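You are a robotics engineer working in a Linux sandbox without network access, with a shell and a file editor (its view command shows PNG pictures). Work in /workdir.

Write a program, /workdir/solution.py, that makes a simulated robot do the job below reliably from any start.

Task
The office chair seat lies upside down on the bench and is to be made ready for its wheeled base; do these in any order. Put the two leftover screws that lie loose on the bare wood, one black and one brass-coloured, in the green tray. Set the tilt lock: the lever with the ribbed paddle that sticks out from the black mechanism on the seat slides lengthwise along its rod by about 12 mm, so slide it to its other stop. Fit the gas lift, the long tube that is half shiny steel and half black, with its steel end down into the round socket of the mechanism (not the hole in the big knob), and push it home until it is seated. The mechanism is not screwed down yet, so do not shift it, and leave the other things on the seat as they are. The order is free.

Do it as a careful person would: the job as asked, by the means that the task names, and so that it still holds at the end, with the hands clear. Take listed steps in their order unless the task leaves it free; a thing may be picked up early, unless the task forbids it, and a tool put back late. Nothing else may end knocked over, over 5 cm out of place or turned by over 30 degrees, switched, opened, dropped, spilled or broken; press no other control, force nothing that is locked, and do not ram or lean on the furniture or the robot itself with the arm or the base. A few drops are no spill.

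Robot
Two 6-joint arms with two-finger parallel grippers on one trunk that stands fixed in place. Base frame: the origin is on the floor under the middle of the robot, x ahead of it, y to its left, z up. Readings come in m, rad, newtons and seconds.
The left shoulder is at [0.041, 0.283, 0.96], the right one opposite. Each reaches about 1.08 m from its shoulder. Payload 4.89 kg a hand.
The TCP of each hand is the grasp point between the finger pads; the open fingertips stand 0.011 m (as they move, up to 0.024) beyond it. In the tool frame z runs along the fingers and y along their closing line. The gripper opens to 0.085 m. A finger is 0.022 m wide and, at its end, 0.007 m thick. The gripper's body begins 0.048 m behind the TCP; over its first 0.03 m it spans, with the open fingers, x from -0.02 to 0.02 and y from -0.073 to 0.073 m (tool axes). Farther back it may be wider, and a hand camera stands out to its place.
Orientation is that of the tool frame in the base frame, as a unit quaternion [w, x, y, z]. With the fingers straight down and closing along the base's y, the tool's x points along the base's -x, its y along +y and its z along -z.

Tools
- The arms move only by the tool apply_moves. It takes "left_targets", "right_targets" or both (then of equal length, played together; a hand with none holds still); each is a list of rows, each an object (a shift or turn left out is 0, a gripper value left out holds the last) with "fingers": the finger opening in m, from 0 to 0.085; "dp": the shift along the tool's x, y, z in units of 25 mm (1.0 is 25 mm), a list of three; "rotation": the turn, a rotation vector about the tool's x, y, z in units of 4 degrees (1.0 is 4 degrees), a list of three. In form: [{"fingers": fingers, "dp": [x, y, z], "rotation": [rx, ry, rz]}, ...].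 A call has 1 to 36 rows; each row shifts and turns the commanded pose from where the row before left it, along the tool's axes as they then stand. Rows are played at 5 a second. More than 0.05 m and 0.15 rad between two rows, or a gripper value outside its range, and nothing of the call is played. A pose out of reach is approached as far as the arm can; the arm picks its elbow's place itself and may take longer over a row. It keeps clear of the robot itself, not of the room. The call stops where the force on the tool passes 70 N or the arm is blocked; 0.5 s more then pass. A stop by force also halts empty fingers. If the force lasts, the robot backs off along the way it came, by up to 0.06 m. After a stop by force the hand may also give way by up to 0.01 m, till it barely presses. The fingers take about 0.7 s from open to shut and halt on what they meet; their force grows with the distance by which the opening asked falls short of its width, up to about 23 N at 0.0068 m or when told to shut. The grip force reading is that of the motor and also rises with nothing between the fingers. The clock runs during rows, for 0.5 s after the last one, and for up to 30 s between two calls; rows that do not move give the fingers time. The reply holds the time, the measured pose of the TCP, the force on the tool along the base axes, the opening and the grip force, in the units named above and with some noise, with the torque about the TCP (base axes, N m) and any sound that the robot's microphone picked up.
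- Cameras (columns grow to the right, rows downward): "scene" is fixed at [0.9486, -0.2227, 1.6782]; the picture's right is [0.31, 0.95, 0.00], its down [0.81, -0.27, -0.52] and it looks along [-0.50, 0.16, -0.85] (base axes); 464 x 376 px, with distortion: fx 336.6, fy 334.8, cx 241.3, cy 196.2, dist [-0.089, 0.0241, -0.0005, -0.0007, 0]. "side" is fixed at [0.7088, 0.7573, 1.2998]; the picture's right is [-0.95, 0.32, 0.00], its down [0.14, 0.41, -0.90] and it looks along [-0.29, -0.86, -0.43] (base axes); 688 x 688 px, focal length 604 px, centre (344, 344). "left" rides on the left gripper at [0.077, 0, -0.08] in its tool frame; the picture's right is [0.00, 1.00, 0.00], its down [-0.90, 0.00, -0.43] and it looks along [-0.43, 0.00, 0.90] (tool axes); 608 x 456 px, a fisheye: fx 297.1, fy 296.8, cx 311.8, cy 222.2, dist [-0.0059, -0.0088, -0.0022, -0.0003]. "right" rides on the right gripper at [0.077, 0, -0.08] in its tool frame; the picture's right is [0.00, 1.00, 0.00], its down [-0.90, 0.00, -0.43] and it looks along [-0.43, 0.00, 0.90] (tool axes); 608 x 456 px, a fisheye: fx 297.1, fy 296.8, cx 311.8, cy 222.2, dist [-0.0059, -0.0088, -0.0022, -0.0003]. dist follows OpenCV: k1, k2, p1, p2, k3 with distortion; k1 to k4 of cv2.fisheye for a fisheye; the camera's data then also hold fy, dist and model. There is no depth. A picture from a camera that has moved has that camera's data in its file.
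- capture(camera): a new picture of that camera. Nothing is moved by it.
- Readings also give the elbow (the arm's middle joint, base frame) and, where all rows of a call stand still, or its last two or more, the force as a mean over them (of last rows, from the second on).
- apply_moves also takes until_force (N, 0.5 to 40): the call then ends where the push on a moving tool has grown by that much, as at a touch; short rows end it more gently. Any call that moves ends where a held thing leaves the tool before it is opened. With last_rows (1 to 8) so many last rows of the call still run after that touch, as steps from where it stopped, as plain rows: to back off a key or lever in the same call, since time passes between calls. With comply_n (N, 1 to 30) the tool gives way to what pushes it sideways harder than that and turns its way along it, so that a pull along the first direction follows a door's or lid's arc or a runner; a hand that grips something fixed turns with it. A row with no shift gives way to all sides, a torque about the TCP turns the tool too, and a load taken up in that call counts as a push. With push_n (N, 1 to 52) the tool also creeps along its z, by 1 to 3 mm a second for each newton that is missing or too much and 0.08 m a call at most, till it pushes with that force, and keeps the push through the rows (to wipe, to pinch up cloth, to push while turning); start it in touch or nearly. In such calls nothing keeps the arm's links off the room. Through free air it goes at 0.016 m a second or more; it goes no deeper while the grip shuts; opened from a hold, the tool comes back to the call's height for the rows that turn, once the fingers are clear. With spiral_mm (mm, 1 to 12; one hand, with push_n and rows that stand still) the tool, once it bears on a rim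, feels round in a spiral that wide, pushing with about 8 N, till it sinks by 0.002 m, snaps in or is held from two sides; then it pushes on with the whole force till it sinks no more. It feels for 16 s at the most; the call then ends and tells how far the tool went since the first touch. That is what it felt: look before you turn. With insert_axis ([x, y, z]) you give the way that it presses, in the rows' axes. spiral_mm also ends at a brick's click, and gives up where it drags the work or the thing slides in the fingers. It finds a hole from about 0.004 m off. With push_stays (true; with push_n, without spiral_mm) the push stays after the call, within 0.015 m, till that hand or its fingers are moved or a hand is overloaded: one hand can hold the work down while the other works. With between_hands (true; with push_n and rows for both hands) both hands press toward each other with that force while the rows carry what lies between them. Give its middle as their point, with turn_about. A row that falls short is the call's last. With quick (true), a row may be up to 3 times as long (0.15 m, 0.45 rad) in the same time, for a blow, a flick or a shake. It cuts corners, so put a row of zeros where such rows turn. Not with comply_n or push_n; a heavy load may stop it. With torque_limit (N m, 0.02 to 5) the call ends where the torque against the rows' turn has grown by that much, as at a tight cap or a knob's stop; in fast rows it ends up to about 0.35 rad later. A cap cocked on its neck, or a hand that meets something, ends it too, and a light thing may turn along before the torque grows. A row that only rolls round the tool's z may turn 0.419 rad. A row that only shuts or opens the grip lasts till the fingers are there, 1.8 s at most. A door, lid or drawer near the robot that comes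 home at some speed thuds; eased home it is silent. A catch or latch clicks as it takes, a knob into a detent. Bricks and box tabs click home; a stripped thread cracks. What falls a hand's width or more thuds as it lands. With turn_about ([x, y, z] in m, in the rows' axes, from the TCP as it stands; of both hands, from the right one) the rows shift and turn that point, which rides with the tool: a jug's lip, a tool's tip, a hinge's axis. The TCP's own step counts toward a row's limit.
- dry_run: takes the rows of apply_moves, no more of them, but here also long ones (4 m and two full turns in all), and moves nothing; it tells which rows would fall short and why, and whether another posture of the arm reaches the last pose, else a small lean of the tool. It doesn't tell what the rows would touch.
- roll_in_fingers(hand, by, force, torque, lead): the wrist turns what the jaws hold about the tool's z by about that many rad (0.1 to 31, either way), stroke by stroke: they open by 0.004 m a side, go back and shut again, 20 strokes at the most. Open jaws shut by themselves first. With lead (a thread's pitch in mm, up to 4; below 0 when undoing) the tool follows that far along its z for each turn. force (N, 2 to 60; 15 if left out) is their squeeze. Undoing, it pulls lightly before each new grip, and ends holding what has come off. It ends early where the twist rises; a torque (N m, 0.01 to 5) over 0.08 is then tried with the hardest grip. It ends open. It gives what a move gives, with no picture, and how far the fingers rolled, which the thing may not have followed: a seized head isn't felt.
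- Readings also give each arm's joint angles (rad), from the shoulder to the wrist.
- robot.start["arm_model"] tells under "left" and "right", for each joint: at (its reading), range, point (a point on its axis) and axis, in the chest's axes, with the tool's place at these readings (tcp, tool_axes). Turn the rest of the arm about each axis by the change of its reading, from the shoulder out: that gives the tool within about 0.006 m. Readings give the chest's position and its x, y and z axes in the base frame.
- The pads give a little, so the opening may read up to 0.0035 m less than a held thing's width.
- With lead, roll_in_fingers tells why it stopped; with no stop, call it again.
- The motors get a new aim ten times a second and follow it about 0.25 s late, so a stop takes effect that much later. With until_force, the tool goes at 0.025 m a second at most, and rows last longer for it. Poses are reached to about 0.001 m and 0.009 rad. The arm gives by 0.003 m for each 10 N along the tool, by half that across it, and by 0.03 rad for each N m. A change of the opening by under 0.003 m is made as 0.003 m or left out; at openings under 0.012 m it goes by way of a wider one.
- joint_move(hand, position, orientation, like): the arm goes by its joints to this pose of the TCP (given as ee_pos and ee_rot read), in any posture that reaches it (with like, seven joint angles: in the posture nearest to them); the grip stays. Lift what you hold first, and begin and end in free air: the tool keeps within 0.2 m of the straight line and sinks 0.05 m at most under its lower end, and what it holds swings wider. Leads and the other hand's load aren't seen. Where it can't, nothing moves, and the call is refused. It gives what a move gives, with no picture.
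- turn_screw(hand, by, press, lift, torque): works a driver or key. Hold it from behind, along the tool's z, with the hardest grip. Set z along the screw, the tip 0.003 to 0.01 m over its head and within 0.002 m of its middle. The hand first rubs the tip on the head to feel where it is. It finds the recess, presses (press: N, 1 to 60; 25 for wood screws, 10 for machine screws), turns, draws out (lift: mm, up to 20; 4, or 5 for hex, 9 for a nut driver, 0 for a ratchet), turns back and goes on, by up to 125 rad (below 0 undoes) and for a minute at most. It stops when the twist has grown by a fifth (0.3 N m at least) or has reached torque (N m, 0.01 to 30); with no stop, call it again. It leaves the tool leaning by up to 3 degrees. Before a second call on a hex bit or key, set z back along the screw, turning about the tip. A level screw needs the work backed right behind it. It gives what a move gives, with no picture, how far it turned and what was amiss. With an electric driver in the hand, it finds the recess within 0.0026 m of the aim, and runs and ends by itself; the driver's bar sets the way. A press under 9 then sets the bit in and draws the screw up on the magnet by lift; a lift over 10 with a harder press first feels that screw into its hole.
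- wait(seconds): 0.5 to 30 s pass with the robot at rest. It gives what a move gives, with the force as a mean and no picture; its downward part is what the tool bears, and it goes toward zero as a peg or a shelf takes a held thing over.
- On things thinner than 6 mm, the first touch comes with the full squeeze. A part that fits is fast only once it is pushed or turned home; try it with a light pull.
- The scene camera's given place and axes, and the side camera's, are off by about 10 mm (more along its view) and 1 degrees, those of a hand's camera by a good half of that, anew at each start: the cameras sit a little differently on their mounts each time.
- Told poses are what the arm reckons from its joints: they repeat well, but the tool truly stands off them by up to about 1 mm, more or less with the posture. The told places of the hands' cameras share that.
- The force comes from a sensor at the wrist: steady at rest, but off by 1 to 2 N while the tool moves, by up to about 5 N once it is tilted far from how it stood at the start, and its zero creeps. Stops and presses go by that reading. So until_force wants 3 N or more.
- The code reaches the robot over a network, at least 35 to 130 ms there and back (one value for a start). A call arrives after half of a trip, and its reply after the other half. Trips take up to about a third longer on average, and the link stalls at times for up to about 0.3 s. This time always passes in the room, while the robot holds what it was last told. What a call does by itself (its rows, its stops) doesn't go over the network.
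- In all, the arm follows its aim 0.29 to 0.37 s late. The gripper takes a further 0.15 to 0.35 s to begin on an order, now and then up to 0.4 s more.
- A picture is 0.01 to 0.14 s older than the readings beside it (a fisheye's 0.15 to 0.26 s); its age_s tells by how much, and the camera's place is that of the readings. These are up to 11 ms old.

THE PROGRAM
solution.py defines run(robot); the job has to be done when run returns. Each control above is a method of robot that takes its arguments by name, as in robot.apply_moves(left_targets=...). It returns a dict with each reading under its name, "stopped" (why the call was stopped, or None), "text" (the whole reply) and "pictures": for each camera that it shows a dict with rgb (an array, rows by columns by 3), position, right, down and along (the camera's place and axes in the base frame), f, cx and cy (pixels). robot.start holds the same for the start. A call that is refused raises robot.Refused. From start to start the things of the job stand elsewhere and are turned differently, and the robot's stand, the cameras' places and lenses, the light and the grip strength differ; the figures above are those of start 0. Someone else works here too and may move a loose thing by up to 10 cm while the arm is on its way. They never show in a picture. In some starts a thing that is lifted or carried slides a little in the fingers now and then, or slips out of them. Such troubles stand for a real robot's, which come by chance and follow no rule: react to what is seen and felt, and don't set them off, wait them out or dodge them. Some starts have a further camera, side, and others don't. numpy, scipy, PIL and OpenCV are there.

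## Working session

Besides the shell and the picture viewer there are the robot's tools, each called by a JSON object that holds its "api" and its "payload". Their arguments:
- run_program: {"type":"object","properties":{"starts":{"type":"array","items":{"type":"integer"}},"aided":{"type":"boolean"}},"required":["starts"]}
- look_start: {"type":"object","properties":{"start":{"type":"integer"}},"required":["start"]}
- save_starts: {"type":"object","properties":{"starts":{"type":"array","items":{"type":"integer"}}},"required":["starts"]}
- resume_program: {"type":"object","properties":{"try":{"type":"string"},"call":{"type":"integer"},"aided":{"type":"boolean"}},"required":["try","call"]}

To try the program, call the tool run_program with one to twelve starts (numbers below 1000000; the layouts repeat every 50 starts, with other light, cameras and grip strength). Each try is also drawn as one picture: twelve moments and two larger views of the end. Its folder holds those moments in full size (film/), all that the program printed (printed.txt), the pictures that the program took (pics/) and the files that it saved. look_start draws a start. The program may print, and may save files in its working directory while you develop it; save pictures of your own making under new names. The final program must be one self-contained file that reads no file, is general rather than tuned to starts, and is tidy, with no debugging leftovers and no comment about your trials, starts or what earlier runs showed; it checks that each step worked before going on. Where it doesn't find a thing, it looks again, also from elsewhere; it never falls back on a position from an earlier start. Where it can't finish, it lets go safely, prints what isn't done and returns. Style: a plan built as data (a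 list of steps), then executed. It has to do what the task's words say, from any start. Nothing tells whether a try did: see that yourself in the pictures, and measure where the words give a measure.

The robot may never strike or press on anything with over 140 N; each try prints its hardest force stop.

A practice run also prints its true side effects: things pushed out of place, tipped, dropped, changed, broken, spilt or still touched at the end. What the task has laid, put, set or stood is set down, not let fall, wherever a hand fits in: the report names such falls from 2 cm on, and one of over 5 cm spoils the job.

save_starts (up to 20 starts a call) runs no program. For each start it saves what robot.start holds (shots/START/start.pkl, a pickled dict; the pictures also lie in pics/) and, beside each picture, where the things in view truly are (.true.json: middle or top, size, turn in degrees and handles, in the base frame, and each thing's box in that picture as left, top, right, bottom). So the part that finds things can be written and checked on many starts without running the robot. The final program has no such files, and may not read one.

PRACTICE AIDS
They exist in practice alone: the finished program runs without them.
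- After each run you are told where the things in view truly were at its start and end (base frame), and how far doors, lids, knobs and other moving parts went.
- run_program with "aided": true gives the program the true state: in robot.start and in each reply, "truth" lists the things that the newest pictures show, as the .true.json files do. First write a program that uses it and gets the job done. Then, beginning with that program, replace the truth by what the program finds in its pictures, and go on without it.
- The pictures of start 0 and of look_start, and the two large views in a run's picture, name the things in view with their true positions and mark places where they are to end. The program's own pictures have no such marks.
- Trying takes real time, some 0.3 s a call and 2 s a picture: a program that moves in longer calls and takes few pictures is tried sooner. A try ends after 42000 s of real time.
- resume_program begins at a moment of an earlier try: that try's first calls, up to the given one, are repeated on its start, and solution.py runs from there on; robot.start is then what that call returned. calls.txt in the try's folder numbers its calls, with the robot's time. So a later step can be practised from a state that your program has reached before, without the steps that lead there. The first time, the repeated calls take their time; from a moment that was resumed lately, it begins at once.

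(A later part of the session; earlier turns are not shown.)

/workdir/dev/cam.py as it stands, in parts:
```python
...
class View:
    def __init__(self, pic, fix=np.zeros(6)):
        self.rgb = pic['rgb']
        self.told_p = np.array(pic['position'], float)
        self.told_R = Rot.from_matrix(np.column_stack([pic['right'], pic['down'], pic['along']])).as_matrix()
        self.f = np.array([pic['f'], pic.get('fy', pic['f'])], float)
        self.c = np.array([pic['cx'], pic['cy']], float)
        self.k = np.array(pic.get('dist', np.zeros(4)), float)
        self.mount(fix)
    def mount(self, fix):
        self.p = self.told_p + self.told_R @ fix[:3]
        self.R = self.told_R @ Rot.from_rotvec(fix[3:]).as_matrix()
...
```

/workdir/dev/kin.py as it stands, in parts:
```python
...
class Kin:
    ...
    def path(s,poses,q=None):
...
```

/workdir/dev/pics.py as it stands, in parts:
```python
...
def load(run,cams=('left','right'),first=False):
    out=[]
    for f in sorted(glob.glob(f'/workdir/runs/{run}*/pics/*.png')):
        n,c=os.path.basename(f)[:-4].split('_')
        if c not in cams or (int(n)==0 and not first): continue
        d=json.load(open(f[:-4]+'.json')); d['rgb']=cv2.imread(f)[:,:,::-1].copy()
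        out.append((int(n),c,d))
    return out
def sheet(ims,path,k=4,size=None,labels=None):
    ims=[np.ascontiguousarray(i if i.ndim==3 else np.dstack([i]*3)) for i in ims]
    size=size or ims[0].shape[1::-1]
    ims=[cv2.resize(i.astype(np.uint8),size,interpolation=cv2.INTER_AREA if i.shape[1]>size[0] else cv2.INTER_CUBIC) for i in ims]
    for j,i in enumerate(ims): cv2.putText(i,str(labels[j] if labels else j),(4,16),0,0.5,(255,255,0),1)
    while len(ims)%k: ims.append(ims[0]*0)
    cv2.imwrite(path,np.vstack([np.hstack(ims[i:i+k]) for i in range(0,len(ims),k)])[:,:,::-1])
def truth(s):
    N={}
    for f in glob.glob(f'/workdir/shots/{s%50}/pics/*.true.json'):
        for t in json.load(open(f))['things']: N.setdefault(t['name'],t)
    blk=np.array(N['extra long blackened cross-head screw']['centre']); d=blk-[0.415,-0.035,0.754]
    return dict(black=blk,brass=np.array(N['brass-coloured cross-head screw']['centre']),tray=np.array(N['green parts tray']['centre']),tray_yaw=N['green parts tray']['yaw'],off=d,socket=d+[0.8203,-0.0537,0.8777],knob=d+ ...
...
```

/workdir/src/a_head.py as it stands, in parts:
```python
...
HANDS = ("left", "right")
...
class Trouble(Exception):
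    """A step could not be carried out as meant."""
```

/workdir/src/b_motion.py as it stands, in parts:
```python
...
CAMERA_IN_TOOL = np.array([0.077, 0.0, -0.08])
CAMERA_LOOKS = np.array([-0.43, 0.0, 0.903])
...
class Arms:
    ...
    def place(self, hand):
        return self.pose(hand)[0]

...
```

{"api": "run_program", "payload": {"starts": [0,3,8,11,16,28,29]}}

```text
start 0: the program ran to its end; ended at 23 s after 18 calls; force stops 0; side effects: none; picture: runs/023_start0/film.png
truly, at the start (base frame, m): extra long blackened cross-head screw middle [0.415, -0.035, 0.754], turned -90.0 degrees; green parts tray middle [0.28, -0.208, 0.762], turned -65.0 degrees; brass-coloured cross-head screw middle [0.221, 0.031, 0.764], turned 9.0 degrees; tilt housing middle [0.782, -0.053, 0.856], turned to -0.0 degrees (shut 0.0, open 14.0); cross-head screw middle [0.615, -0.265, 0.815], turned -90.0 degrees; height lever middle [0.824, -0.265, 0.87], turned to -0.0 degrees (shut 0.0, open 25.0); scrap of clear wrapping film middle [0.566, -0.225, 0.83], its own corners [[0.546, -0.188, 0.825], [0.536, -0.257, 0.825], [0.585, -0.259, 0.825], [0.594, -0.201, 0.825]], 87% lying open; cross-head screw middle [0.749, -0.274, 0.815], turned -90.0 degrees; left front armrest thread middle [0.575, 0.15, 0.79], slid to -0.0 (shut 0.0, open 0.0); cross-head screw middle [0.708, 0.14, 0.815], turned -90.0 degrees; gas lift sleeve middle [0.629, 0.266, 0.775], turned to 0.0 degrees (shut 0.0, open 360.0); gas lift middle [0.485, 0.266, 0.775], turned 90.0 degrees; sliding end of the gas lift middle [0.68, 0.266, 0.775], slid to 0.0005 (shut 0.0, open 0.085); black screwdriver middle [0.643, -0.17, 0.838], turned -147.0 degrees; long cross-head screw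 middle [0.656, -0.008, 0.829], turned -37.0 degrees; cross-head screw middle [0.759, 0.063, 0.829], turned 62.0 degrees
truly, at the end (base frame, m): extra long blackened cross-head screw middle [0.415, -0.035, 0.754], turned -90.0 degrees; green parts tray middle [0.28, -0.208, 0.762], turned -65.0 degrees; brass-coloured cross-head screw middle [0.221, 0.031, 0.764], turned 9.0 degrees; tilt lock slide of the height lever middle [0.842, -0.01, 0.861], slid to 0.0 (shut 0.0, open 0.012); tilt housing middle [0.782, -0.053, 0.856], turned to -0.0 degrees (shut 0.0, open 14.0); black screwdriver middle [0.643, -0.17, 0.838], turned -147.0 degrees; gas lift middle [0.485, 0.266, 0.775], turned 90.0 degrees; cross-head screw middle [0.654, -0.031, 0.829], turned -62.0 degrees; long cross-head screw middle [0.656, -0.008, 0.829], turned -37.0 degrees; cross-head screw middle [0.665, -0.037, 0.829], turned -78.0 degrees; washer middle [0.669, -0.049, 0.826], turned -90.0 degrees; gas lift sleeve middle [0.629, 0.266, 0.775], turned to 0.0 degrees (shut 0.0, open 360.0); scrap of clear wrapping film middle [0.566, -0.225, 0.83], its own corners [[0.546, -0.188, 0.825], [0.536, -0.257, 0.825], [0.585, -0.259, 0.825], [0.594, -0.201, 0.825]], 87% lying open; left front armrest thread middle [0.575, 0.15, 0.79], slid to -0.0 (shut 0.0, open 0.0); tilt tension knob middle [0.74, -0.047, 0.911], turned to 360.0 degrees (shut 0.0, open 1080.0); sliding end of the gas lift middle [0.68, 0.266, 0.775], slid to 0.0005 (shut 0.0, open 0.085)
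truly, parts that move: tilt housing turns from 0 (shut) to 14 (open) degrees: -0 at the start, -0 to -0 on the way, -0 at the end; height lever turns from 0 (shut) to 25 (open) degrees: -0 at the start, -0 to -0 on the way, -0 at the end; left front armrest thread slides from 0 (shut) to 0 (open) mm: -0 at the start, -0 to -0 on the way, -0 at the end; gas lift sleeve turns from 0 (shut) to 360 (open) degrees: 0 at the start, 0 to 0 on the way, 0 at the end; sliding end of the gas lift slides from 0 (shut) to 85 (open) mm: 0.5 at the start, 0.5 to 0.5 on the way, 0.5 at the end; tilt tension knob turns from 0 (shut) to 1080 (open) degrees: 360 at the start, 360 to 360 on the way, 360 at the end; right rear armrest thread slides from 0 (shut) to 0 (open) mm: -0 at the start, -0 to -0 on the way, -0 at the end; gas lift release pin slides from 0 (shut) to 7 (open) mm: -0 at the start, -0 to -0 on the way, -0 at the end

start 3: the program ran to its end; ended at 23 s after 18 calls; force stops 0; side effects: none; picture: runs/023_start3/film.png
truly, at the start (base frame, m): extra long blackened cross-head screw middle [0.515, -0.085, 0.754], turned -90.0 degrees; green parts tray middle [0.396, -0.143, 0.762], turned 91.0 degrees; brass-coloured cross-head screw middle [0.61, 0.169, 0.764], turned 20.0 degrees; tilt housing middle [0.882, -0.103, 0.856], turned to -0.0 degrees (shut 0.0, open 14.0); gas lift middle [0.585, 0.216, 0.775], turned 90.0 degrees; gas lift sleeve middle [0.729, 0.216, 0.775], turned to 0.0 degrees (shut 0.0, open 360.0); scrap of clear wrapping film middle [0.666, -0.275, 0.83], its own corners [[0.646, -0.238, 0.825], [0.636, -0.307, 0.825], [0.685, -0.309, 0.825], [0.694, -0.251, 0.825]], 87% lying open; sliding end of the gas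 lift middle [0.78, 0.216, 0.775], slid to 0.0005 (shut 0.0, open 0.085); black screwdriver middle [0.743, -0.22, 0.838], turned -147.0 degrees; cross-head screw middle [0.808, 0.09, 0.815], turned -90.0 degrees; cross-head screw middle [0.715, -0.315, 0.815], turned -90.0 degrees; tilt tension knob middle [0.84, -0.097, 0.911], turned to 360.0 degrees (shut 0.0, open 1080.0); long cross-head screw middle [0.756, -0.058, 0.829], turned -37.0 degrees; cross-head screw middle [0.859, 0.013, 0.829], turned 62.0 degrees; washer middle [0.769, -0.099, 0.826], turned -90.0 degrees; cross-head screw middle [0.754, -0.081, 0.829], turned -62.0 degrees
truly, at the end (base frame, m): extra long blackened cross-head screw middle [0.515, -0.085, 0.754], turned -90.0 degrees; green parts tray middle [0.396, -0.143, 0.762], turned 91.0 degrees; brass-coloured cross-head screw middle [0.61, 0.169, 0.764], turned 20.0 degrees; tilt housing middle [0.882, -0.103, 0.856], turned to -0.0 degrees (shut 0.0, open 14.0); gas lift release pin middle [0.436, 0.216, 0.775], slid to -0.0 (shut 0.0, open 0.007); gas lift middle [0.585, 0.216, 0.775], turned 90.0 degrees; black screwdriver middle [0.743, -0.22, 0.838], turned -147.0 degrees; left front armrest thread middle [0.675, 0.1, 0.79], slid to -0.0 (shut 0.0, open 0.0); long cross-head screw middle [0.756, -0.058, 0.829], turned -37.0 degrees; cross-head screw middle [0.754, -0.081, 0.829], turned -62.0 degrees; gas lift sleeve middle [0.729, 0.216, 0.775], turned to 0.0 degrees (shut 0.0, open 360.0); cross-head screw middle [0.765, -0.087, 0.829], turned -78.0 degrees; washer middle [0.769, -0.099, 0.826], turned -90.0 degrees; scrap of clear wrapping film middle [0.666, -0.275, 0.83], its own corners [[0.646, -0.238, 0.825], [0.636,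 -0.307, 0.825], [0.685, -0.309, 0.825], [0.694, -0.251, 0.825]], 87% lying open; cross-head screw middle [0.624, 0.524, 0.758], turned 174.0 degrees; cross-head screw middle [0.651, 0.527, 0.758], turned -54.0 degrees
truly, parts that move: tilt housing turns from 0 (shut) to 14 (open) degrees: -0 at the start, -0 to -0 on the way, -0 at the end; gas lift sleeve turns from 0 (shut) to 360 (open) degrees: 0 at the start, 0 to 0 on the way, 0 at the end; sliding end of the gas lift slides from 0 (shut) to 85 (open) mm: 0.5 at the start, 0.5 to 0.5 on the way, 0.5 at the end; tilt tension knob turns from 0 (shut) to 1080 (open) degrees: 360 at the start, 360 to 360 on the way, 360 at the end; height lever turns from 0 (shut) to 25 (open) degrees: -0 at the start, -0 to -0 on the way, -0 at the end; tilt lock slide of the height lever slides from 0 (shut) to 12 (open) mm: 0 at the start, 0 to 0 on the way, 0 at the end; front right plate thread slides from 0 (shut) to 0 (open) mm: -0 at the start, -0 to -0 on the way, -0 at the end; gas lift release pin slides from 0 (shut) to 7 (open) mm: -0 at the start, -0 to -0 on the way, -0 at the end

start 8: the program ran to its end; ended at 24 s after 18 calls; force stops 0; side effects: none; picture: runs/023_start8/film.png
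truly, at the start (base frame, m): extra long blackened cross-head screw middle [0.415, -0.085, 0.754], turned -90.0 degrees; green parts tray middle [0.301, -0.273, 0.762], turned -65.0 degrees; brass-coloured cross-head screw middle [0.339, 0.144, 0.764], turned 158.0 degrees; tilt housing middle [0.782, -0.103, 0.856], turned to -0.0 degrees (shut 0.0, open 14.0); scrap of clear wrapping film middle [0.566, -0.275, 0.83], its own corners [[0.546, -0.238, 0.825], [0.536, -0.307, 0.825], [0.585, -0.309, 0.825], [0.594, -0.251, 0.825]], 87% lying open; black screwdriver middle [0.643, -0.22, 0.838], turned -147.0 degrees; cross-head screw middle [0.615, -0.315, 0.815], turned -90.0 degrees; tilt tension knob middle [0.74, -0.097, 0.911], turned to 360.0 degrees (shut 0.0, open 1080.0); cross-head screw middle [0.708, 0.09, 0.815], turned -90.0 degrees; washer middle [0.669, -0.099, 0.826], turned -90.0 degrees; cross-head screw middle [0.654, -0.081, 0.829], turned -62.0 degrees; cross-head screw middle [0.665, -0.087, 0.829], turned -78.0 degrees; long cross-head screw middle [0.656, -0.058, 0.829], turned -37.0 degrees; gas lift middle [0.485, 0.216, 0.775], turned 90.0 degrees; gas lift sleeve middle [0.629, 0.216, 0.775], turned to 0.0 degrees (shut 0.0, open 360.0); cross-head screw middle [0.759, 0.013, 0.829], turned 62.0 degrees
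truly, at the end (base frame, m): extra long blackened cross-head screw middle [0.415, -0.085, 0.754], turned -90.0 degrees; green parts tray middle [0.301, -0.273, 0.762], turned -65.0 degrees; brass-coloured cross-head screw middle [0.339, 0.144, 0.764], turned 158.0 degrees; tilt lock slide of the height lever middle [0.842, -0.06, 0.861], slid to 0.0 (shut 0.0, open 0.012); tilt housing middle [0.782, -0.103, 0.856], turned to -0.0 degrees (shut 0.0, open 14.0); gas lift middle [0.485, 0.216, 0.775], turned 90.0 degrees; long cross-head screw middle [0.656, -0.058, 0.829], turned -37.0 degrees; cross-head screw middle [0.654, -0.081, 0.829], turned -62.0 degrees; black screwdriver middle [0.643, -0.22, 0.838], turned -147.0 degrees; cross-head screw middle [0.665, -0.087, 0.829], turned -78.0 degrees; washer middle [0.669, -0.099, 0.826], turned -90.0 degrees; left front armrest thread middle [0.575, 0.1, 0.79], slid to -0.0 (shut 0.0, open 0.0); gas lift sleeve middle [0.629, 0.216, 0.775], turned to 0.0 degrees (shut 0.0, open 360.0); tilt tension knob middle [0.74, -0.097, 0.911], turned to 360.0 degrees (shut 0.0, open 1080.0); sliding end of the gas lift middle [0.68, 0.216, 0.775], slid to 0.0005 (shut 0.0, open 0.085); scrap of clear wrapping film middle [0.566, -0.275, 0.83], its own corners [[0.546, -0.238, 0.825], [0.536, -0.307, 0.825], [0.585, -0.309, 0.825], [0.594, -0.251, 0.825]], 87% lying open
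truly, parts that move: tilt housing turns from 0 (shut) to 14 (open) degrees: -0 at the start, -0 to -0 on the way, -0 at the end; tilt tension knob turns from 0 (shut) to 1080 (open) degrees: 360 at the start, 360 to 360 on the way, 360 at the end; gas lift sleeve turns from 0 (shut) to 360 (open) degrees: 0 at the start, 0 to 0 on the way, 0 at the end; sliding end of the gas lift slides from 0 (shut) to 85 (open) mm: 0.5 at the start, 0.5 to 0.5 on the way, 0.5 at the end; height lever turns from 0 (shut) to 25 (open) degrees: -0 at the start, -0 to -0 on the way, -0 at the end; left front armrest thread slides from 0 (shut) to 0 (open) mm: -0 at the start, -0 to -0 on the way, -0 at the end; front right plate thread slides from 0 (shut) to 0 (open) mm: -0 at the start, -0 to -0 on the way, -0 at the end; gas lift release pin slides from 0 (shut) to 7 (open) mm: -0 at the start, -0 to -0 on the way, -0 at the end

start 11: the program ran to its end; ended at 23 s after 18 calls; force stops 0; side effects: none; picture: runs/023_start11/film.png
truly, at the start (base frame, m): extra long blackened cross-head screw middle [0.465, -0.085, 0.754], turned -90.0 degrees; green parts tray middle [0.283, -0.283, 0.762], turned 82.0 degrees; brass-coloured cross-head screw middle [0.433, -0.12, 0.764], turned -45.0 degrees; tilt housing middle [0.832, -0.103, 0.856], turned to -0.0 degrees (shut 0.0, open 14.0); scrap of clear wrapping film middle [0.616, -0.275, 0.83], its own corners [[0.596, -0.238, 0.825], [0.586, -0.307, 0.825], [0.635, -0.309, 0.825], [0.644, -0.251, 0.825]], 87% lying open; cross-head screw middle [0.665, -0.315, 0.815], turned -90.0 degrees; left front armrest thread middle [0.625, 0.1, 0.79], slid to -0.0 (shut 0.0, open 0.0); black screwdriver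 middle [0.693, -0.22, 0.838], turned -147.0 degrees; long cross-head screw middle [0.706, -0.058, 0.829], turned -37.0 degrees; cross-head screw middle [0.799, -0.324, 0.815], turned -90.0 degrees; cross-head screw middle [0.704, -0.081, 0.829], turned -62.0 degrees; tilt tension knob middle [0.79, -0.097, 0.911], turned to 360.0 degrees (shut 0.0, open 1080.0); cross-head screw middle [0.758, 0.09, 0.815], turned -90.0 degrees; cross-head screw middle [0.715, -0.087, 0.829], turned -78.0 degrees; height lever middle [0.874, -0.315, 0.87], turned to -0.0 degrees (shut 0.0, open 25.0); gas lift middle [0.535, 0.216, 0.775], turned 90.0 degrees
truly, at the end (base frame, m): extra long blackened cross-head screw middle [0.465, -0.085, 0.754], turned -90.0 degrees; green parts tray middle [0.283, -0.283, 0.762], turned 82.0 degrees; brass-coloured cross-head screw middle [0.433, -0.12, 0.764], turned -45.0 degrees; tilt housing middle [0.832, -0.103, 0.856], turned to -0.0 degrees (shut 0.0, open 14.0); gas lift middle [0.535, 0.216, 0.775], turned 90.0 degrees; black screwdriver middle [0.693, -0.22, 0.838], turned -147.0 degrees; long cross-head screw middle [0.706, -0.058, 0.829], turned -37.0 degrees; cross-head screw middle [0.704, -0.081, 0.829], turned -62.0 degrees; left front armrest thread middle [0.625, 0.1, 0.79], slid to -0.0 (shut 0.0, open 0.0); cross-head screw middle [0.715, -0.087, 0.829], turned -78.0 degrees; gas lift sleeve middle [0.679, 0.216, 0.775], turned to 0.0 degrees (shut 0.0, open 360.0); washer middle [0.719, -0.099, 0.826], turned -90.0 degrees; scrap of clear wrapping film middle [0.616, -0.275, 0.83], its own corners [[0.596, -0.238, 0.825], [0.586, -0.307, 0.825], [0.635, -0.309, 0.825], [0.644, -0.251, 0.825]], 87% lying open; tilt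 tension knob middle [0.79, -0.097, 0.911], turned to 360.0 degrees (shut 0.0, open 1080.0); sliding end of the gas lift middle [0.73, 0.216, 0.775], slid to 0.0005 (shut 0.0, open 0.085); cross-head screw middle [0.574, 0.524, 0.758], turned 174.0 degrees
truly, parts that move: tilt housing turns from 0 (shut) to 14 (open) degrees: -0 at the start, -0 to -0 on the way, -0 at the end; left front armrest thread slides from 0 (shut) to 0 (open) mm: -0 at the start, -0 to -0 on the way, -0 at the end; tilt tension knob turns from 0 (shut) to 1080 (open) degrees: 360 at the start, 360 to 360 on the way, 360 at the end; height lever turns from 0 (shut) to 25 (open) degrees: -0 at the start, -0 to -0 on the way, -0 at the end; gas lift sleeve turns from 0 (shut) to 360 (open) degrees: 0 at the start, 0 to 0 on the way, 0 at the end; sliding end of the gas lift slides from 0 (shut) to 85 (open) mm: 0.5 at the start, 0.5 to 0.5 on the way, 0.5 at the end; tilt lock slide of the height lever slides from 0 (shut) to 12 (open) mm: 0 at the start, 0 to 0 on the way, 0 at the end; front right plate thread slides from 0 (shut) to 0 (open) mm: -0 at the start, -0 to -0 on the way, -0 at the end

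start 16: the program ran to its end; ended at 24 s after 18 calls; force stops 0; side effects: none; picture: runs/023_start16/film.png
truly, at the start (base frame, m): extra long blackened cross-head screw middle [0.465, -0.035, 0.754], turned -90.0 degrees; green parts tray middle [0.358, -0.239, 0.762], turned 38.0 degrees; brass-coloured cross-head screw middle [0.526, -0.166, 0.764], turned -177.0 degrees; tilt housing middle [0.832, -0.053, 0.856], turned to -0.0 degrees (shut 0.0, open 14.0); cross-head screw middle [0.758, 0.14, 0.815], turned -90.0 degrees; long cross-head screw middle [0.706, -0.008, 0.829], turned -37.0 degrees; tilt tension knob middle [0.79, -0.046, 0.911], turned to 360.0 degrees (shut 0.0, open 1080.0); scrap of clear wrapping film middle [0.616, -0.225, 0.83], its own corners [[0.596, -0.188, 0.825], [0.586, -0.256, 0.825], [0.635, -0.259, 0.825], [0.644, -0.2, 0.825]], 87% lying open; cross-head screw middle [0.704, -0.031, 0.829], turned -62.0 degrees; cross-head screw middle [0.715, -0.037, 0.829], turned -77.0 degrees; cross-head screw middle [0.809, 0.063, 0.829], turned 62.0 degrees; gas lift middle [0.535, 0.266, 0.775], turned 90.0 degrees; gas lift sleeve middle [0.679, 0.266, 0.775], turned to 0.0 degrees (shut 0.0, open 360.0); cross-head screw middle [0.665, -0.265, 0.815], turned -90.0 degrees; cross-head screw middle [0.804, 0.042, 0.829], turned 18.0 degrees; washer middle [0.719, -0.049, 0.826], turned -90.0 degrees
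truly, at the end (base frame, m): extra long blackened cross-head screw middle [0.465, -0.035, 0.754], turned -90.0 degrees; green parts tray middle [0.358, -0.239, 0.762], turned 38.0 degrees; brass-coloured cross-head screw middle [0.526, -0.166, 0.764], turned -177.0 degrees; tilt housing middle [0.832, -0.053, 0.856], turned to -0.0 degrees (shut 0.0, open 14.0); gas lift middle [0.535, 0.266, 0.775], turned 90.0 degrees; black screwdriver middle [0.693, -0.17, 0.838], turned -147.0 degrees; cross-head screw middle [0.704, -0.031, 0.829], turned -62.0 degrees; scrap of clear wrapping film middle [0.616, -0.225, 0.83], its own corners [[0.596, -0.188, 0.825], [0.586, -0.256, 0.825], [0.635, -0.259, 0.825], [0.644, -0.2, 0.825]], 87% lying open; long cross-head screw middle [0.706, -0.008, 0.829], turned -37.0 degrees; left front armrest thread middle [0.625, 0.15, 0.79], slid to -0.0 (shut 0.0, open 0.0); gas lift sleeve middle [0.679, 0.266, 0.775], turned to 0.0 degrees (shut 0.0, open 360.0); cross-head screw middle [0.715, -0.037, 0.829], turned -77.0 degrees; washer middle [0.719, -0.049, 0.826], turned -90.0 degrees; tilt tension knob middle [0.79, -0.046, 0.911], turned to 360.0 degrees (shut 0.0, open 1080.0); cross-head screw middle [0.665, -0.265, 0.815], turned -90.0 degrees; front right plate thread middle [0.745, -0.131, 0.79], slid to -0.0 (shut 0.0, open 0.0)
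truly, parts that move: tilt housing turns from 0 (shut) to 14 (open) degrees: -0 at the start, -0 to -0 on the way, -0 at the end; tilt tension knob turns from 0 (shut) to 1080 (open) degrees: 360 at the start, 360 to 360 on the way, 360 at the end; gas lift sleeve turns from 0 (shut) to 360 (open) degrees: 0 at the start, 0 to 0 on the way, 0 at the end; left front armrest thread slides from 0 (shut) to 0 (open) mm: -0 at the start, -0 to -0 on the way, -0 at the end; height lever turns from 0 (shut) to 25 (open) degrees: -0 at the start, -0 to -0 on the way, -0 at the end; gas lift release pin slides from 0 (shut) to 7 (open) mm: -0 at the start, -0 to -0 on the way, -0 at the end; right bench drawer slides from 0 (shut) to 330 (open) mm: 0 at the start, 0 to 0 on the way, 0 at the end; tilt lock slide of the height lever slides from 0 (shut) to 12 (open) mm: 0 at the start, 0 to 0 on the way, 0 at the end

start 28: the program ran to its end; ended at 23 s after 18 calls; force stops 0; side effects: none; picture: runs/023_start28/film.png
truly, at the start (base frame, m): extra long blackened cross-head screw middle [0.515, -0.085, 0.754], turned -90.0 degrees; green parts tray middle [0.443, -0.282, 0.762], turned -33.0 degrees; brass-coloured cross-head screw middle [0.387, -0.144, 0.764], turned 72.0 degrees; tilt housing middle [0.882, -0.103, 0.856], turned to -0.0 degrees (shut 0.0, open 14.0); scrap of clear wrapping film middle [0.666, -0.275, 0.83], its own corners [[0.646, -0.238, 0.825], [0.636, -0.306, 0.825], [0.685, -0.309, 0.825], [0.694, -0.25, 0.825]], 87% lying open; cross-head screw middle [0.715, -0.315, 0.815], turned -90.0 degrees; gas lift middle [0.585, 0.216, 0.775], turned 90.0 degrees; black screwdriver middle [0.743, -0.22, 0.838], turned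 -147.0 degrees; gas lift release pin middle [0.436, 0.216, 0.775], slid to -0.0 (shut 0.0, open 0.007); long cross-head screw middle [0.756, -0.058, 0.829], turned -37.0 degrees; cross-head screw middle [0.754, -0.081, 0.829], turned -62.0 degrees; cross-head screw middle [0.808, 0.09, 0.815], turned -90.0 degrees; cross-head screw middle [0.765, -0.087, 0.829], turned -77.0 degrees; tilt tension knob middle [0.84, -0.096, 0.911], turned to 360.0 degrees (shut 0.0, open 1080.0); gas lift sleeve middle [0.729, 0.216, 0.775], turned to 0.0 degrees (shut 0.0, open 360.0); washer middle [0.769, -0.099, 0.826], turned -90.0 degrees
truly, at the end (base frame, m): extra long blackened cross-head screw middle [0.515, -0.085, 0.754], turned -90.0 degrees; green parts tray middle [0.443, -0.282, 0.762], turned -33.0 degrees; brass-coloured cross-head screw middle [0.387, -0.144, 0.764], turned 72.0 degrees; tilt housing middle [0.882, -0.103, 0.856], turned to -0.0 degrees (shut 0.0, open 14.0); gas lift release pin middle [0.436, 0.216, 0.775], slid to -0.0 (shut 0.0, open 0.007); gas lift middle [0.585, 0.216, 0.775], turned 90.0 degrees; black screwdriver middle [0.743, -0.22, 0.838], turned -147.0 degrees; left front armrest thread middle [0.675, 0.1, 0.79], slid to -0.0 (shut 0.0, open 0.0); long cross-head screw middle [0.756, -0.058, 0.829], turned -37.0 degrees; cross-head screw middle [0.754, -0.081, 0.829], turned -62.0 degrees; gas lift sleeve middle [0.729, 0.216, 0.775], turned to 0.0 degrees (shut 0.0, open 360.0); cross-head screw middle [0.765, -0.087, 0.829], turned -77.0 degrees; washer middle [0.769, -0.099, 0.826], turned -90.0 degrees; scrap of clear wrapping film middle [0.666, -0.275, 0.83], its own corners [[0.646, -0.238, 0.825], [0.636, -0.306, 0.825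], [0.685, -0.309, 0.825], [0.694, -0.25, 0.825]], 87% lying open; cross-head screw middle [0.623, 0.525, 0.758], turned 174.0 degrees; cross-head screw middle [0.651, 0.527, 0.758], turned -54.0 degrees
truly, parts that move: tilt housing turns from 0 (shut) to 14 (open) degrees: -0 at the start, -0 to -0 on the way, -0 at the end; gas lift release pin slides from 0 (shut) to 7 (open) mm: -0 at the start, -0 to -0 on the way, -0 at the end; tilt tension knob turns from 0 (shut) to 1080 (open) degrees: 360 at the start, 360 to 360 on the way, 360 at the end; gas lift sleeve turns from 0 (shut) to 360 (open) degrees: 0 at the start, 0 to 0 on the way, 0 at the end; sliding end of the gas lift slides from 0 (shut) to 85 (open) mm: 0.5 at the start, 0.5 to 0.5 on the way, 0.5 at the end; height lever turns from 0 (shut) to 25 (open) degrees: -0 at the start, -0 to -0 on the way, -0 at the end; tilt lock slide of the height lever slides from 0 (shut) to 12 (open) mm: 0 at the start, 0 to 0 on the way, 0 at the end; left front armrest thread slides from 0 (shut) to 0 (open) mm: -0 at the start, -0 to -0 on the way, -0 at the end

start 29: the program ran to its end; ended at 23 s after 18 calls; force stops 0; side effects: none; picture: runs/023_start29/film.png
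truly, at the start (base frame, m): extra long blackened cross-head screw middle [0.515, -0.035, 0.754], turned -90.0 degrees; green parts tray middle [0.499, -0.22, 0.762], turned 159.0 degrees; brass-coloured cross-head screw middle [0.591, 0.309, 0.764], turned 106.0 degrees; tilt housing middle [0.882, -0.053, 0.856], turned to -0.0 degrees (shut 0.0, open 14.0); gas lift middle [0.585, 0.266, 0.775], turned 90.0 degrees; scrap of clear wrapping film middle [0.666, -0.225, 0.83], its own corners [[0.646, -0.188, 0.825], [0.636, -0.257, 0.825], [0.685, -0.259, 0.825], [0.694, -0.201, 0.825]], 87% lying open; gas lift sleeve middle [0.729, 0.266, 0.775], turned to 0.0 degrees (shut 0.0, open 360.0); black screwdriver middle [0.743, -0.17, 0.838], turned -147.0 degrees; cross-head screw middle [0.715, -0.265, 0.815], turned -90.0 degrees; cross-head screw middle [0.808, 0.14, 0.815], turned -90.0 degrees; sliding end of the gas lift middle [0.78, 0.266, 0.775], slid to 0.0005 (shut 0.0, open 0.085); long cross-head screw middle [0.756, -0.008, 0.829], turned -37.0 degrees; cross-head screw middle [0.754, -0.031, 0.829], turned -62.0 degrees; tilt tension knob middle [0.84, -0.047, 0.911], turned to 360.0 degrees (shut 0.0, open 1080.0); washer middle [0.769, -0.049, 0.826], turned -90.0 degrees; cross-head screw middle [0.765, -0.037, 0.829], turned -78.0 degrees
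truly, at the end (base frame, m): extra long blackened cross-head screw middle [0.515, -0.035, 0.754], turned -90.0 degrees; green parts tray middle [0.499, -0.22, 0.762], turned 159.0 degrees; brass-coloured cross-head screw middle [0.591, 0.309, 0.764], turned 106.0 degrees; tilt housing middle [0.882, -0.053, 0.856], turned to -0.0 degrees (shut 0.0, open 14.0); gas lift release pin middle [0.436, 0.266, 0.775], slid to -0.0 (shut 0.0, open 0.007); gas lift middle [0.585, 0.266, 0.775], turned 90.0 degrees; black screwdriver middle [0.743, -0.17, 0.838], turned -147.0 degrees; scrap of clear wrapping film middle [0.666, -0.225, 0.83], its own corners [[0.646, -0.188, 0.825], [0.636, -0.257, 0.825], [0.685, -0.259, 0.825], [0.694, -0.201, 0.825]], 87% lying open; left front armrest thread middle [0.675, 0.15, 0.79], slid to -0.0 (shut 0.0, open 0.0); cross-head screw middle [0.754, -0.031, 0.829], turned -62.0 degrees; gas lift sleeve middle [0.729, 0.266, 0.775], turned to 0.0 degrees (shut 0.0, open 360.0); long cross-head screw middle [0.756, -0.008, 0.829], turned -37.0 degrees; cross-head screw middle [0.765, -0.037, 0.829], turned -78.0 degrees; washer middle [0.769, -0.049, 0.826], turned -90.0 degrees; sliding end of the gas lift middle [0.78, 0.266, 0.775], slid to 0.0005 (shut 0.0, open 0.085); tilt tension knob middle [0.84, -0.047, 0.911], turned to 360.0 degrees (shut 0.0, open 1080.0)
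truly, parts that move: tilt housing turns from 0 (shut) to 14 (open) degrees: -0 at the start, -0 to -0 on the way, -0 at the end; gas lift sleeve turns from 0 (shut) to 360 (open) degrees: 0 at the start, 0 to 0 on the way, 0 at the end; sliding end of the gas lift slides from 0 (shut) to 85 (open) mm: 0.5 at the start, 0.5 to 0.5 on the way, 0.5 at the end; tilt tension knob turns from 0 (shut) to 1080 (open) degrees: 360 at the start, 360 to 360 on the way, 360 at the end; front right plate thread slides from 0 (shut) to 0 (open) mm: -0 at the start, -0 to -0 on the way, -0 at the end; height lever turns from 0 (shut) to 25 (open) degrees: -0 at the start, -0 to -0 on the way, -0 at the end; left front armrest thread slides from 0 (shut) to 0 (open) mm: -0 at the start, -0 to -0 on the way, -0 at the end; gas lift release pin slides from 0 (shut) to 7 (open) mm: -0 at the start, -0 to -0 on the way, -0 at the end
```

```bash
cd /workdir && cat > src/c_camera.py <<'E'
# ---------------------------------------------------------------- cameras

def block(xs, ys, zs):
    return np.array(list(itertools.product(xs, ys, zs)))


def fingertip_reach(opening):
    """How far the fingertips stand beyond the TCP; they swing on an arc."""
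    return 0.057 * np.sqrt(1 - (opening / 0.114 - 0.1) ** 2) - 0.0327


def gripper_parts(opening):
    """Corners of the convex parts of a gripper, in its tool frame."""
    tip, gap = fingertip_reach(opening), opening / 2
    parts = [block([-0.038, 0.038], [-0.04, 0.04], [-0.11, -0.075]), block([-0.02, 0.02], [-0.045, 0.045], [-0.08, -0.048])]
    for side in (-1, 1):
        knuckle = block([-0.02, 0.02], side * np.array([gap, gap + 0.032]), [tip - 0.055, tip - 0.042])
        parts.append(np.vstack([block([-0.011, 0.011], side * np.array([gap, gap + 0.007]), [tip]),
                                block([-0.011, 0.011], side * np.array([gap, gap + 0.015]), [tip - 0.042])]))
        parts.append(np.vstack([knuckle, block([-0.02, 0.02], side * np.array([0.005, 0.05 + gap / 2]), [-0.08])]))
    return parts


def outline(corners, steps=5):
    """Points on all lines between the corners of a convex part."""
    share = np.linspace(0, 1, steps)[:, None]
    return np.vstack([a + share * (b - a) for a, b in itertools.combinations(corners, 2)])


class View:
    """A fisheye picture of a hand camera and the place it was taken from."""

    def __init__(self, picture, hand, opening, mount):
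        self.hand = hand
        self.rgb = np.ascontiguousarray(picture["rgb"])
        self.told_place = np.array(picture["position"], float)
        self.told_axes = Rotation.from_matrix(np.column_stack([picture[k] for k in ("right", "down", "along")])).as_matrix()
        self.focal = np.array([picture["f"], picture.get("fy", picture["f"])], float)
        self.centre = np.array([picture["cx"], picture["cy"]], float)
        self.lens = np.append(np.array(picture.get("dist", np.zeros(4)), float)[::-1], 1.0)
        self.opening = opening
        self.set_mount(mount)
        self.clear = self.find_clear()
        self.log = np.log(self.rgb.astype(np.float32) + 6)

    def set_mount(self, mount):
        self.place = self.told_place + self.told_axes @ mount[:3]
        self.axes = self.told_axes @ Rotation.from_rotvec(mount[3:]).as_matrix()

    def find_clear(self):
        """The pixels that show neither the rim of the lens nor the own gripper."""
        rows, cols = np.indices(self.rgb.shape[:2])
        clear = (np.hypot(cols - self.centre[0], rows - self.centre[1]) < 0.99 * self.focal[0]).astype(np.uint8)
        in_camera = np.array([[0, 1, 0], np.cross(CAMERA_LOOKS, [0, 1, 0]), CAMERA_LOOKS])
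        for part in gripper_parts(self.opening):
            points = self.told_place + (outline(part) - CAMERA_IN_TOOL) @ in_camera.T @ self.told_axes.T
            cv2.fillConvexPoly(clear, cv2.convexHull(self.project(points).astype(np.int32)), 0)
        return cv2.erode(clear, np.ones((9, 9), np.uint8), borderValue=0)

    def project(self, points):
        local = (points - self.place) @ self.axes
        radius = np.hypot(local[..., 0], local[..., 1]) + 1e-9
        angle = np.minimum(np.arctan2(radius, local[..., 2]), 1.4)
        return local[..., :2] * (angle * np.polyval(self.lens, angle ** 2) / radius)[..., None] * self.focal + self.centre

    def own_rays(self, pixels):
        flat = (pixels - self.centre) / self.focal
        radius = np.hypot(flat[..., 0], flat[..., 1]) + 1e-9
        angle = radius
        for _ in range(5):
            angle = radius / np.polyval(self.lens, angle ** 2)
        return np.concatenate([flat * (np.sin(angle) / radius)[..., None], np.cos(angle)[..., None]], -1)

    def drop(self, points, z):
        """Where the lines of sight through the points meet the level z."""
        return self.place + (points - self.place) * ((z - self.place[2]) / (points[..., 2] - self.place[2]))[..., None]

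    def sample(self, points, layer=None):
        """The layer (log colour by default) at points of shape (rows, columns, 3), and where that is in sight."""
        pixels = self.project(points).astype(np.float32)
        values = cv2.remap(self.log if layer is None else layer, pixels, None, cv2.INTER_LINEAR)
        return values, cv2.remap(self.clear, pixels, None, cv2.INTER_NEAREST) > 0


def grid(low, high, z, step):
    """Points of a level patch; rows run along x and columns along y."""
    xs, ys = np.meshgrid(np.arange(low[0], high[0], step), np.arange(low[1], high[1], step), indexing="ij")
    return np.dstack([xs, ys, np.full_like(xs, z)])


def matched_rays(views):
    """For each pair of views, the rays of the texture points that both show."""
    found = []
    for view in views:
        grey = cv2.createCLAHE(3.0, (6, 6)).apply(cv2.cvtColor(view.rgb, cv2.COLOR_RGB2GRAY))
        keys, looks = cv2.SIFT_create(1500, contrastThreshold=0.015).detectAndCompute(grey, view.clear)
        if len(keys) > 10:
            pixels = np.array([key.pt for key in keys]) - 0.25
            found.append((view, view.own_rays(pixels), np.sqrt(looks / looks.sum(1, keepdims=True))))
    pairs = []
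    for (a, rays_a, looks_a), (b, rays_b, looks_b) in itertools.combinations(found, 2):
        likeness = looks_a @ looks_b.T
        best = likeness.argmax(1)
        second, first = np.partition(likeness, -2, axis=1)[:, -2:].T
        sure = (1 - first < 0.64 * (1 - second)) & (likeness.argmax(0)[best] == np.arange(len(best)))
        if sure.sum() >= 8 and np.linalg.norm(a.place - b.place) > 0.04:
            pairs.append([a, b, rays_a[sure], rays_b[best[sure]]])
    return pairs


def ray_misses(a, b, rays_a, rays_b):
    """By how many pixels the paired rays miss each other."""
    one, other, base = rays_a @ a.axes.T, rays_b @ b.axes.T, b.place - a.place
    normal = np.cross(base, one)
    return a.focal[0] * (normal * other).sum(1) / np.sqrt((normal ** 2).sum(1) + (np.cross(base, other) ** 2).sum(1))


def ray_meetings(a, b, rays_a, rays_b):
    one, other = rays_a @ a.axes.T, rays_b @ b.axes.T
    normal = np.cross(one, other)
    reach = (np.cross(b.place - a.place, other) * normal).sum(1) / (normal ** 2).sum(1)
    return a.place + reach[:, None] * one


def calibrate(views):
    """Fit how both cameras sit on their mounts, from the texture they share; also gives that texture's points."""
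    pairs = matched_rays(views)
    spread = np.tile(np.repeat([0.005, 0.01], 3), 2)

    def misses(mounts):
        for view in views:
            view.set_mount(mounts.reshape(2, 6)[HANDS.index(view.hand)])
        return [ray_misses(*pair) for pair in pairs]

    mounts = np.zeros(12)
    for gate, scale in ((20, 3.0), (4, 0.8), (1.8, 0.5)):
        for pair, miss in zip(pairs, misses(mounts)):
            pair[2:] = pair[2][abs(miss) < gate], pair[3][abs(miss) < gate]
        if sum(len(pair[2]) for pair in pairs) < 150:
            raise Trouble("the pictures share too little texture to calibrate the cameras")
        mounts = least_squares(lambda m: np.concatenate(misses(m) + [0.3 * m / spread]), mounts,
                               loss="cauchy", f_scale=scale, x_scale=spread).x
    misses(mounts)
    return dict(zip(HANDS, mounts.reshape(2, 6))), np.vstack([ray_meetings(*pair) for pair in pairs])


E
cat > dev/ev.py <<'E'
import sys,time,glob,pickle,os,importlib,types
sys.path.insert(0,'/workdir/dev')
import numpy as np,cv2
from pics import *
np.set_printoptions(precision=4,suppress=True,linewidth=170)
S=types.ModuleType('S')
exec(compile(''.join(open(f).read() for f in sorted(glob.glob('/workdir/src/*.py'))),'sol','exec'),S.__dict__)
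RUNS=['022_start1']+[f'023_start{s}' for s in (0,3,8,11,16,28,29)]
def startof(run): return int(run.split('start')[1])
def survey(run,fresh=False):
    P=load(run+'/')[:12] if False else [p for p in load(run) ][:12]
    f=f'/workdir/v/cal_{run}.pkl'
    if fresh or not os.path.exists(f):
        V=[S.View(d,c,0.085,np.zeros(6)) for n,c,d in P]
        pickle.dump(S.calibrate(V),open(f,'wb'))
    m,pts=pickle.load(open(f,'rb'))
    return [S.View(d,c,0.085,m[c]) for n,c,d in P],m,pts
E
sed -i "s#glob.glob(f'/workdir/runs/{run}\*/pics/\*.png')#glob.glob(f'/workdir/runs/{run}'+('' if 'start' in run else '*')+'/pics/*.png')#" dev/pics.py
cd dev && python3 - <<'E'
from ev import *
for run in RUNS:
    t=time.time(); V,m,pts=survey(run,True)
    z=pts[:,2]; b=z[abs(z-0.75)<0.008]; s=z[abs(z-0.825)<0.006]
    print(run,round(time.time()-t,1),len(pts),len(b),np.median(b).round(4),b.std().round(4),len(s),np.median(s).round(4),[(np.round(v[:3]*1e3,1),np.round(np.degrees(v[3:]),2)) for v in m.values()])
ims=[]
for run in RUNS[:4]:
    V,m,pts=survey(run)
    for v in V[:2]:
        im=v.rgb.copy(); im[v.clear==0]=im[v.clear==0]//2+np.array([0,0,110],np.uint8); ims.append(im)
sheet(ims,'../v/a.png',4,(400,300))
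E
```

```text
022_start1 2.2 1474 913 0.7497 0.002 182 0.8257 [(array([ 0.7, -0.8, -6.2]), array([-0.06,  0.12, -0.08])), (array([-1.5,  5.7,  0.1]), array([0.01, 0.79, 0.66]))]
023_start0 1.9 1533 1026 0.7501 0.0018 130 0.8253 [(array([3.7, 0.6, 0.2]), array([ 0.11, -0.13, -0.7 ])), (array([-1.2, -4.5,  0.5]), array([-0.16,  0.28, -0.14]))]
023_start3 1.9 1514 1233 0.7501 0.002 69 0.825 [(array([-0.8, -1.6,  4. ]), array([-0.9 ,  0.47,  0.13])), (array([6. , 4.7, 7.5]), array([-0.24,  0.08, -0.52]))]
023_start8 2.0 1295 798 0.7502 0.0022 175 0.8259 [(array([-0.2, -2.6, -4.1]), array([-0.52,  0.33, -0.15])), (array([ 0.8,  5.8, -2. ]), array([-0.3 , -0.16, -0.18]))]
023_start11 1.8 1445 1072 0.7497 0.0019 124 0.825 [(array([ 0.7, -1.8,  0.4]), array([ 0.14,  0.07, -0.05])), (array([ 4.2, -0.4,  4.6]), array([ 0.04, -0.13,  0.22]))]
023_start16 2.1 2026 1454 0.7502 0.002 168 0.8257 [(array([-3.7,  0.6, -8.7]), array([-0.22, -0.26,  0.11])), (array([-0.1,  1.1, -9.6]), array([-0.58, -0.5 ,  0.04]))]
023_start28 2.0 1169 909 0.749 0.0021 95 0.8244 [(array([-4.2, -7.8,  5.2]), array([-0.27,  0.33,  0.15])), (array([2.9, 2.9, 5.2]), array([-0.22,  0.5 , -0.05]))]
023_start29 2.0 2381 1933 0.7486 0.002 129 0.8246 [(array([-1.2, -1.4,  8.3]), array([ 0.68,  0.05, -0.06])), (array([ 1.4, -0.4, -2.8]), array([ 0.47,  0.15, -0.25]))]
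```

View /workdir/v/a.png

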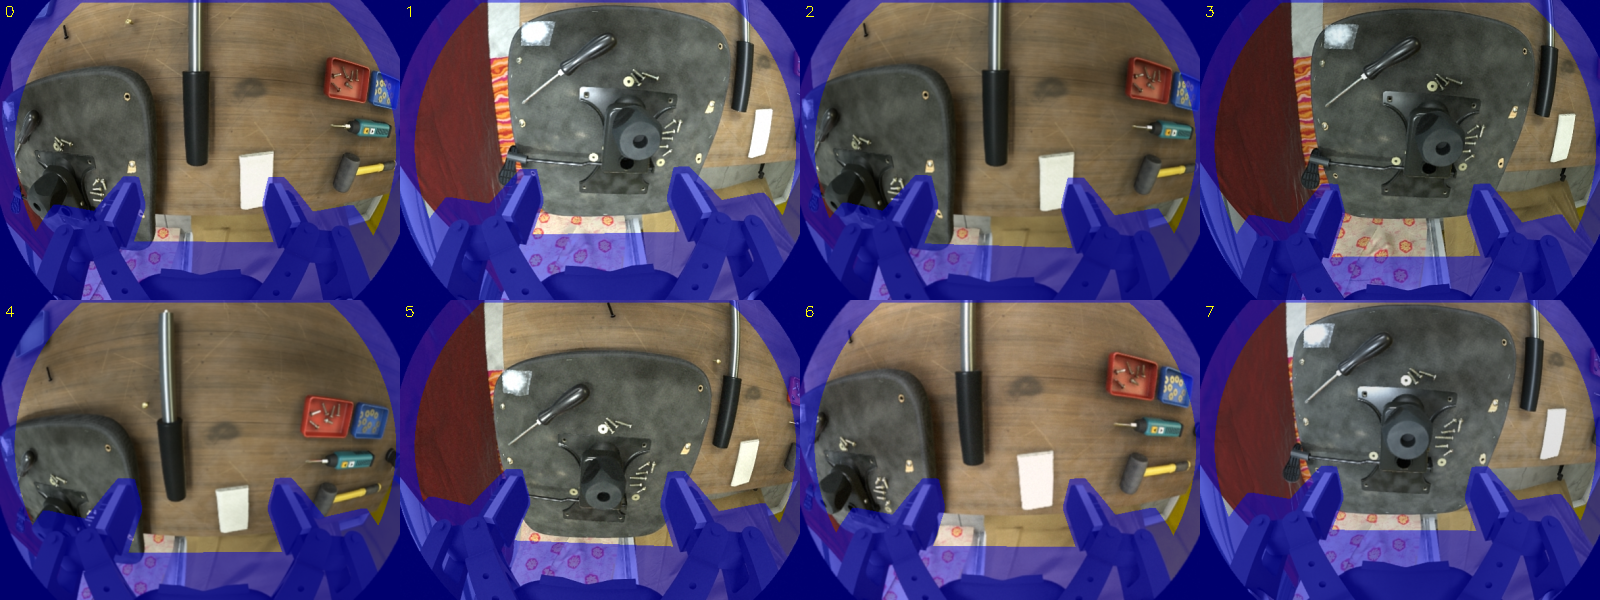

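```bash
cd /workdir/dev && python3 - <<'E'
from ev import *
ims=[];crops=[]
for run in RUNS:
    V,m,pts=survey(run); T=truth(startof(run))
    G=S.grid((0.15,-0.4),(0.95,0.5),0.75,0.002)
    A=[]
    for v in V:
        c,ok=v.sample(G); c[~ok]=np.nan; A.append(c)
    A=np.array(A)
    med=np.nanmedian(A,0)
    ims.append(np.nan_to_num(np.exp(med)-6))
    def chroma(p,r=0.01):
        out={}
        for h in S.HANDS:
            L=[]
            for v in V:
                if v.hand!=h: continue
                c,ok=v.sample(S.grid(p[:2]-r,p[:2]+r,p[2],0.002))
                if ok.all(): c=np.median(c.reshape(-1,3),0); L.append([c[0]-c[2],c[1]-(c[0]+c[2])/2,c[1]])
            L=np.array(L).reshape(-1,3)
            out[h[0]]=' '.join('%.2f..%.2f'%(L[:,i].min(),L[:,i].max()) for i in range(3)) if len(L) else ''
        return out
    print(run,'wood',chroma(T['black']+[0,0.12,0]),'\n   seat',chroma(T['off']+[0.62,0.05,0.825]),'\n   tray',chroma(T['tray']))
    row=[]
    for v in V:
        c,ok=v.sample(S.grid(T['brass'][:2]-0.035,T['brass'][:2]+0.035,0.776,0.0007))
        if ok[50,50]: row.append((np.linalg.norm(v.place-T['brass']),np.exp(c)-6))
    row=[r[1][:100,:100] for r in sorted(row,key=lambda r:r[0])][:8]
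    crops+=row+[np.zeros((100,100,3))]*(8-len(row))
sheet(ims[:4],'../v/a.png',4,(450,400)); sheet(crops,'../v/b.png',16,(110,110),labels=['']*64)
a=cv2.imread('../v/a.png');b=cv2.imread('../v/b.png');cv2.imwrite('../v/a.png',np.vstack([a,cv2.resize(b,(1800,450))]))
E
```

```text
022_start1 wood {'l': '0.42..0.46 0.06..0.08 4.91..5.12', 'r': '0.39..0.43 0.07..0.07 4.99..5.24'} 
   seat {'l': '0.03..0.06 0.05..0.06 4.54..4.82', 'r': '-0.02..0.01 0.05..0.06 4.69..4.93'} 
   tray {'l': '0.00..0.01 0.11..0.14 5.22..5.38', 'r': '-0.05..-0.04 0.10..0.11 5.45..5.56'}
023_start0 wood {'l': '0.42..0.46 0.07..0.08 4.55..4.97', 'r': '0.43..0.46 0.08..0.09 4.73..4.95'} 
   seat {'l': '0.02..0.05 0.06..0.07 4.46..4.68', 'r': '0.02..0.04 0.07..0.08 4.36..4.67'} 
   tray {'l': '-0.01..-0.01 0.15..0.16 4.97..5.05', 'r': '-0.03..-0.01 0.12..0.15 5.13..5.15'}
023_start3 wood {'l': '0.40..0.45 0.06..0.07 4.66..4.98', 'r': '0.46..0.50 0.07..0.08 4.75..4.96'} 
   seat {'l': '0.01..0.02 0.06..0.06 4.65..4.71', 'r': '0.06..0.08 0.07..0.07 4.54..4.69'} 
   tray {'l': '-0.02..-0.02 0.13..0.14 5.10..5.32', 'r': '0.01..0.05 0.11..0.15 5.11..5.34'}
023_start8 wood {'l': '0.39..0.45 0.03..0.04 4.88..5.07', 'r': '0.34..0.39 0.05..0.05 4.87..5.02'} 
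   seat {'l': '0.00..0.05 0.03..0.04 4.61..4.82', 'r': '-0.05..-0.01 0.04..0.04 4.55..4.82'} 
   tray {'l': '-0.02..-0.02 0.11..0.11 5.21..5.21', 'r': '-0.09..-0.07 0.08..0.11 5.27..5.44'}
023_start11 wood {'l': '0.46..0.51 0.09..0.10 4.80..4.88', 'r': '0.51..0.54 0.08..0.09 4.68..4.80'} 
   seat {'l': '0.07..0.11 0.09..0.09 4.40..4.65', 'r': '0.09..0.13 0.08..0.08 4.29..4.53'} 
   tray {'l': '0.03..0.03 0.16..0.16 5.14..5.14', 'r': '0.04..0.05 0.12..0.15 5.12..5.19'}
023_start16 wood {'l': '0.36..0.42 0.06..0.06 4.90..5.06', 'r': '0.38..0.39 0.06..0.06 5.01..5.13'} 
   seat {'l': '-0.03..0.00 0.05..0.06 4.59..4.82', 'r': '-0.02..0.01 0.04..0.05 4.63..4.91'} 
   tray {'l': '-0.07..-0.07 0.14..0.14 5.32..5.32', 'r': '-0.09..-0.06 0.08..0.13 5.21..5.48'}
023_start28 wood {'l': '0.44..0.54 0.06..0.07 4.76..5.08', 'r': '0.39..0.45 0.07..0.09 4.74..5.01'} 
   seat {'l': '0.05..0.06 0.06..0.06 4.72..4.87', 'r': '0.01..0.02 0.07..0.07 4.69..4.75'} 
   tray {'l': '0.00..0.02 0.13..0.14 5.10..5.32', 'r': '-0.07..-0.06 0.10..0.12 5.33..5.46'}
023_start29 wood {'l': '0.51..0.57 0.06..0.07 4.91..5.09', 'r': '0.52..0.55 0.06..0.07 4.85..4.99'} 
   seat {'l': '0.15..0.15 0.05..0.05 4.73..4.81', 'r': '0.12..0.12 0.05..0.05 4.69..4.75'} 
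   tray {'l': '0.08..0.10 0.12..0.15 5.00..5.34', 'r': '0.03..0.07 0.10..0.13 5.18..5.45'}
```

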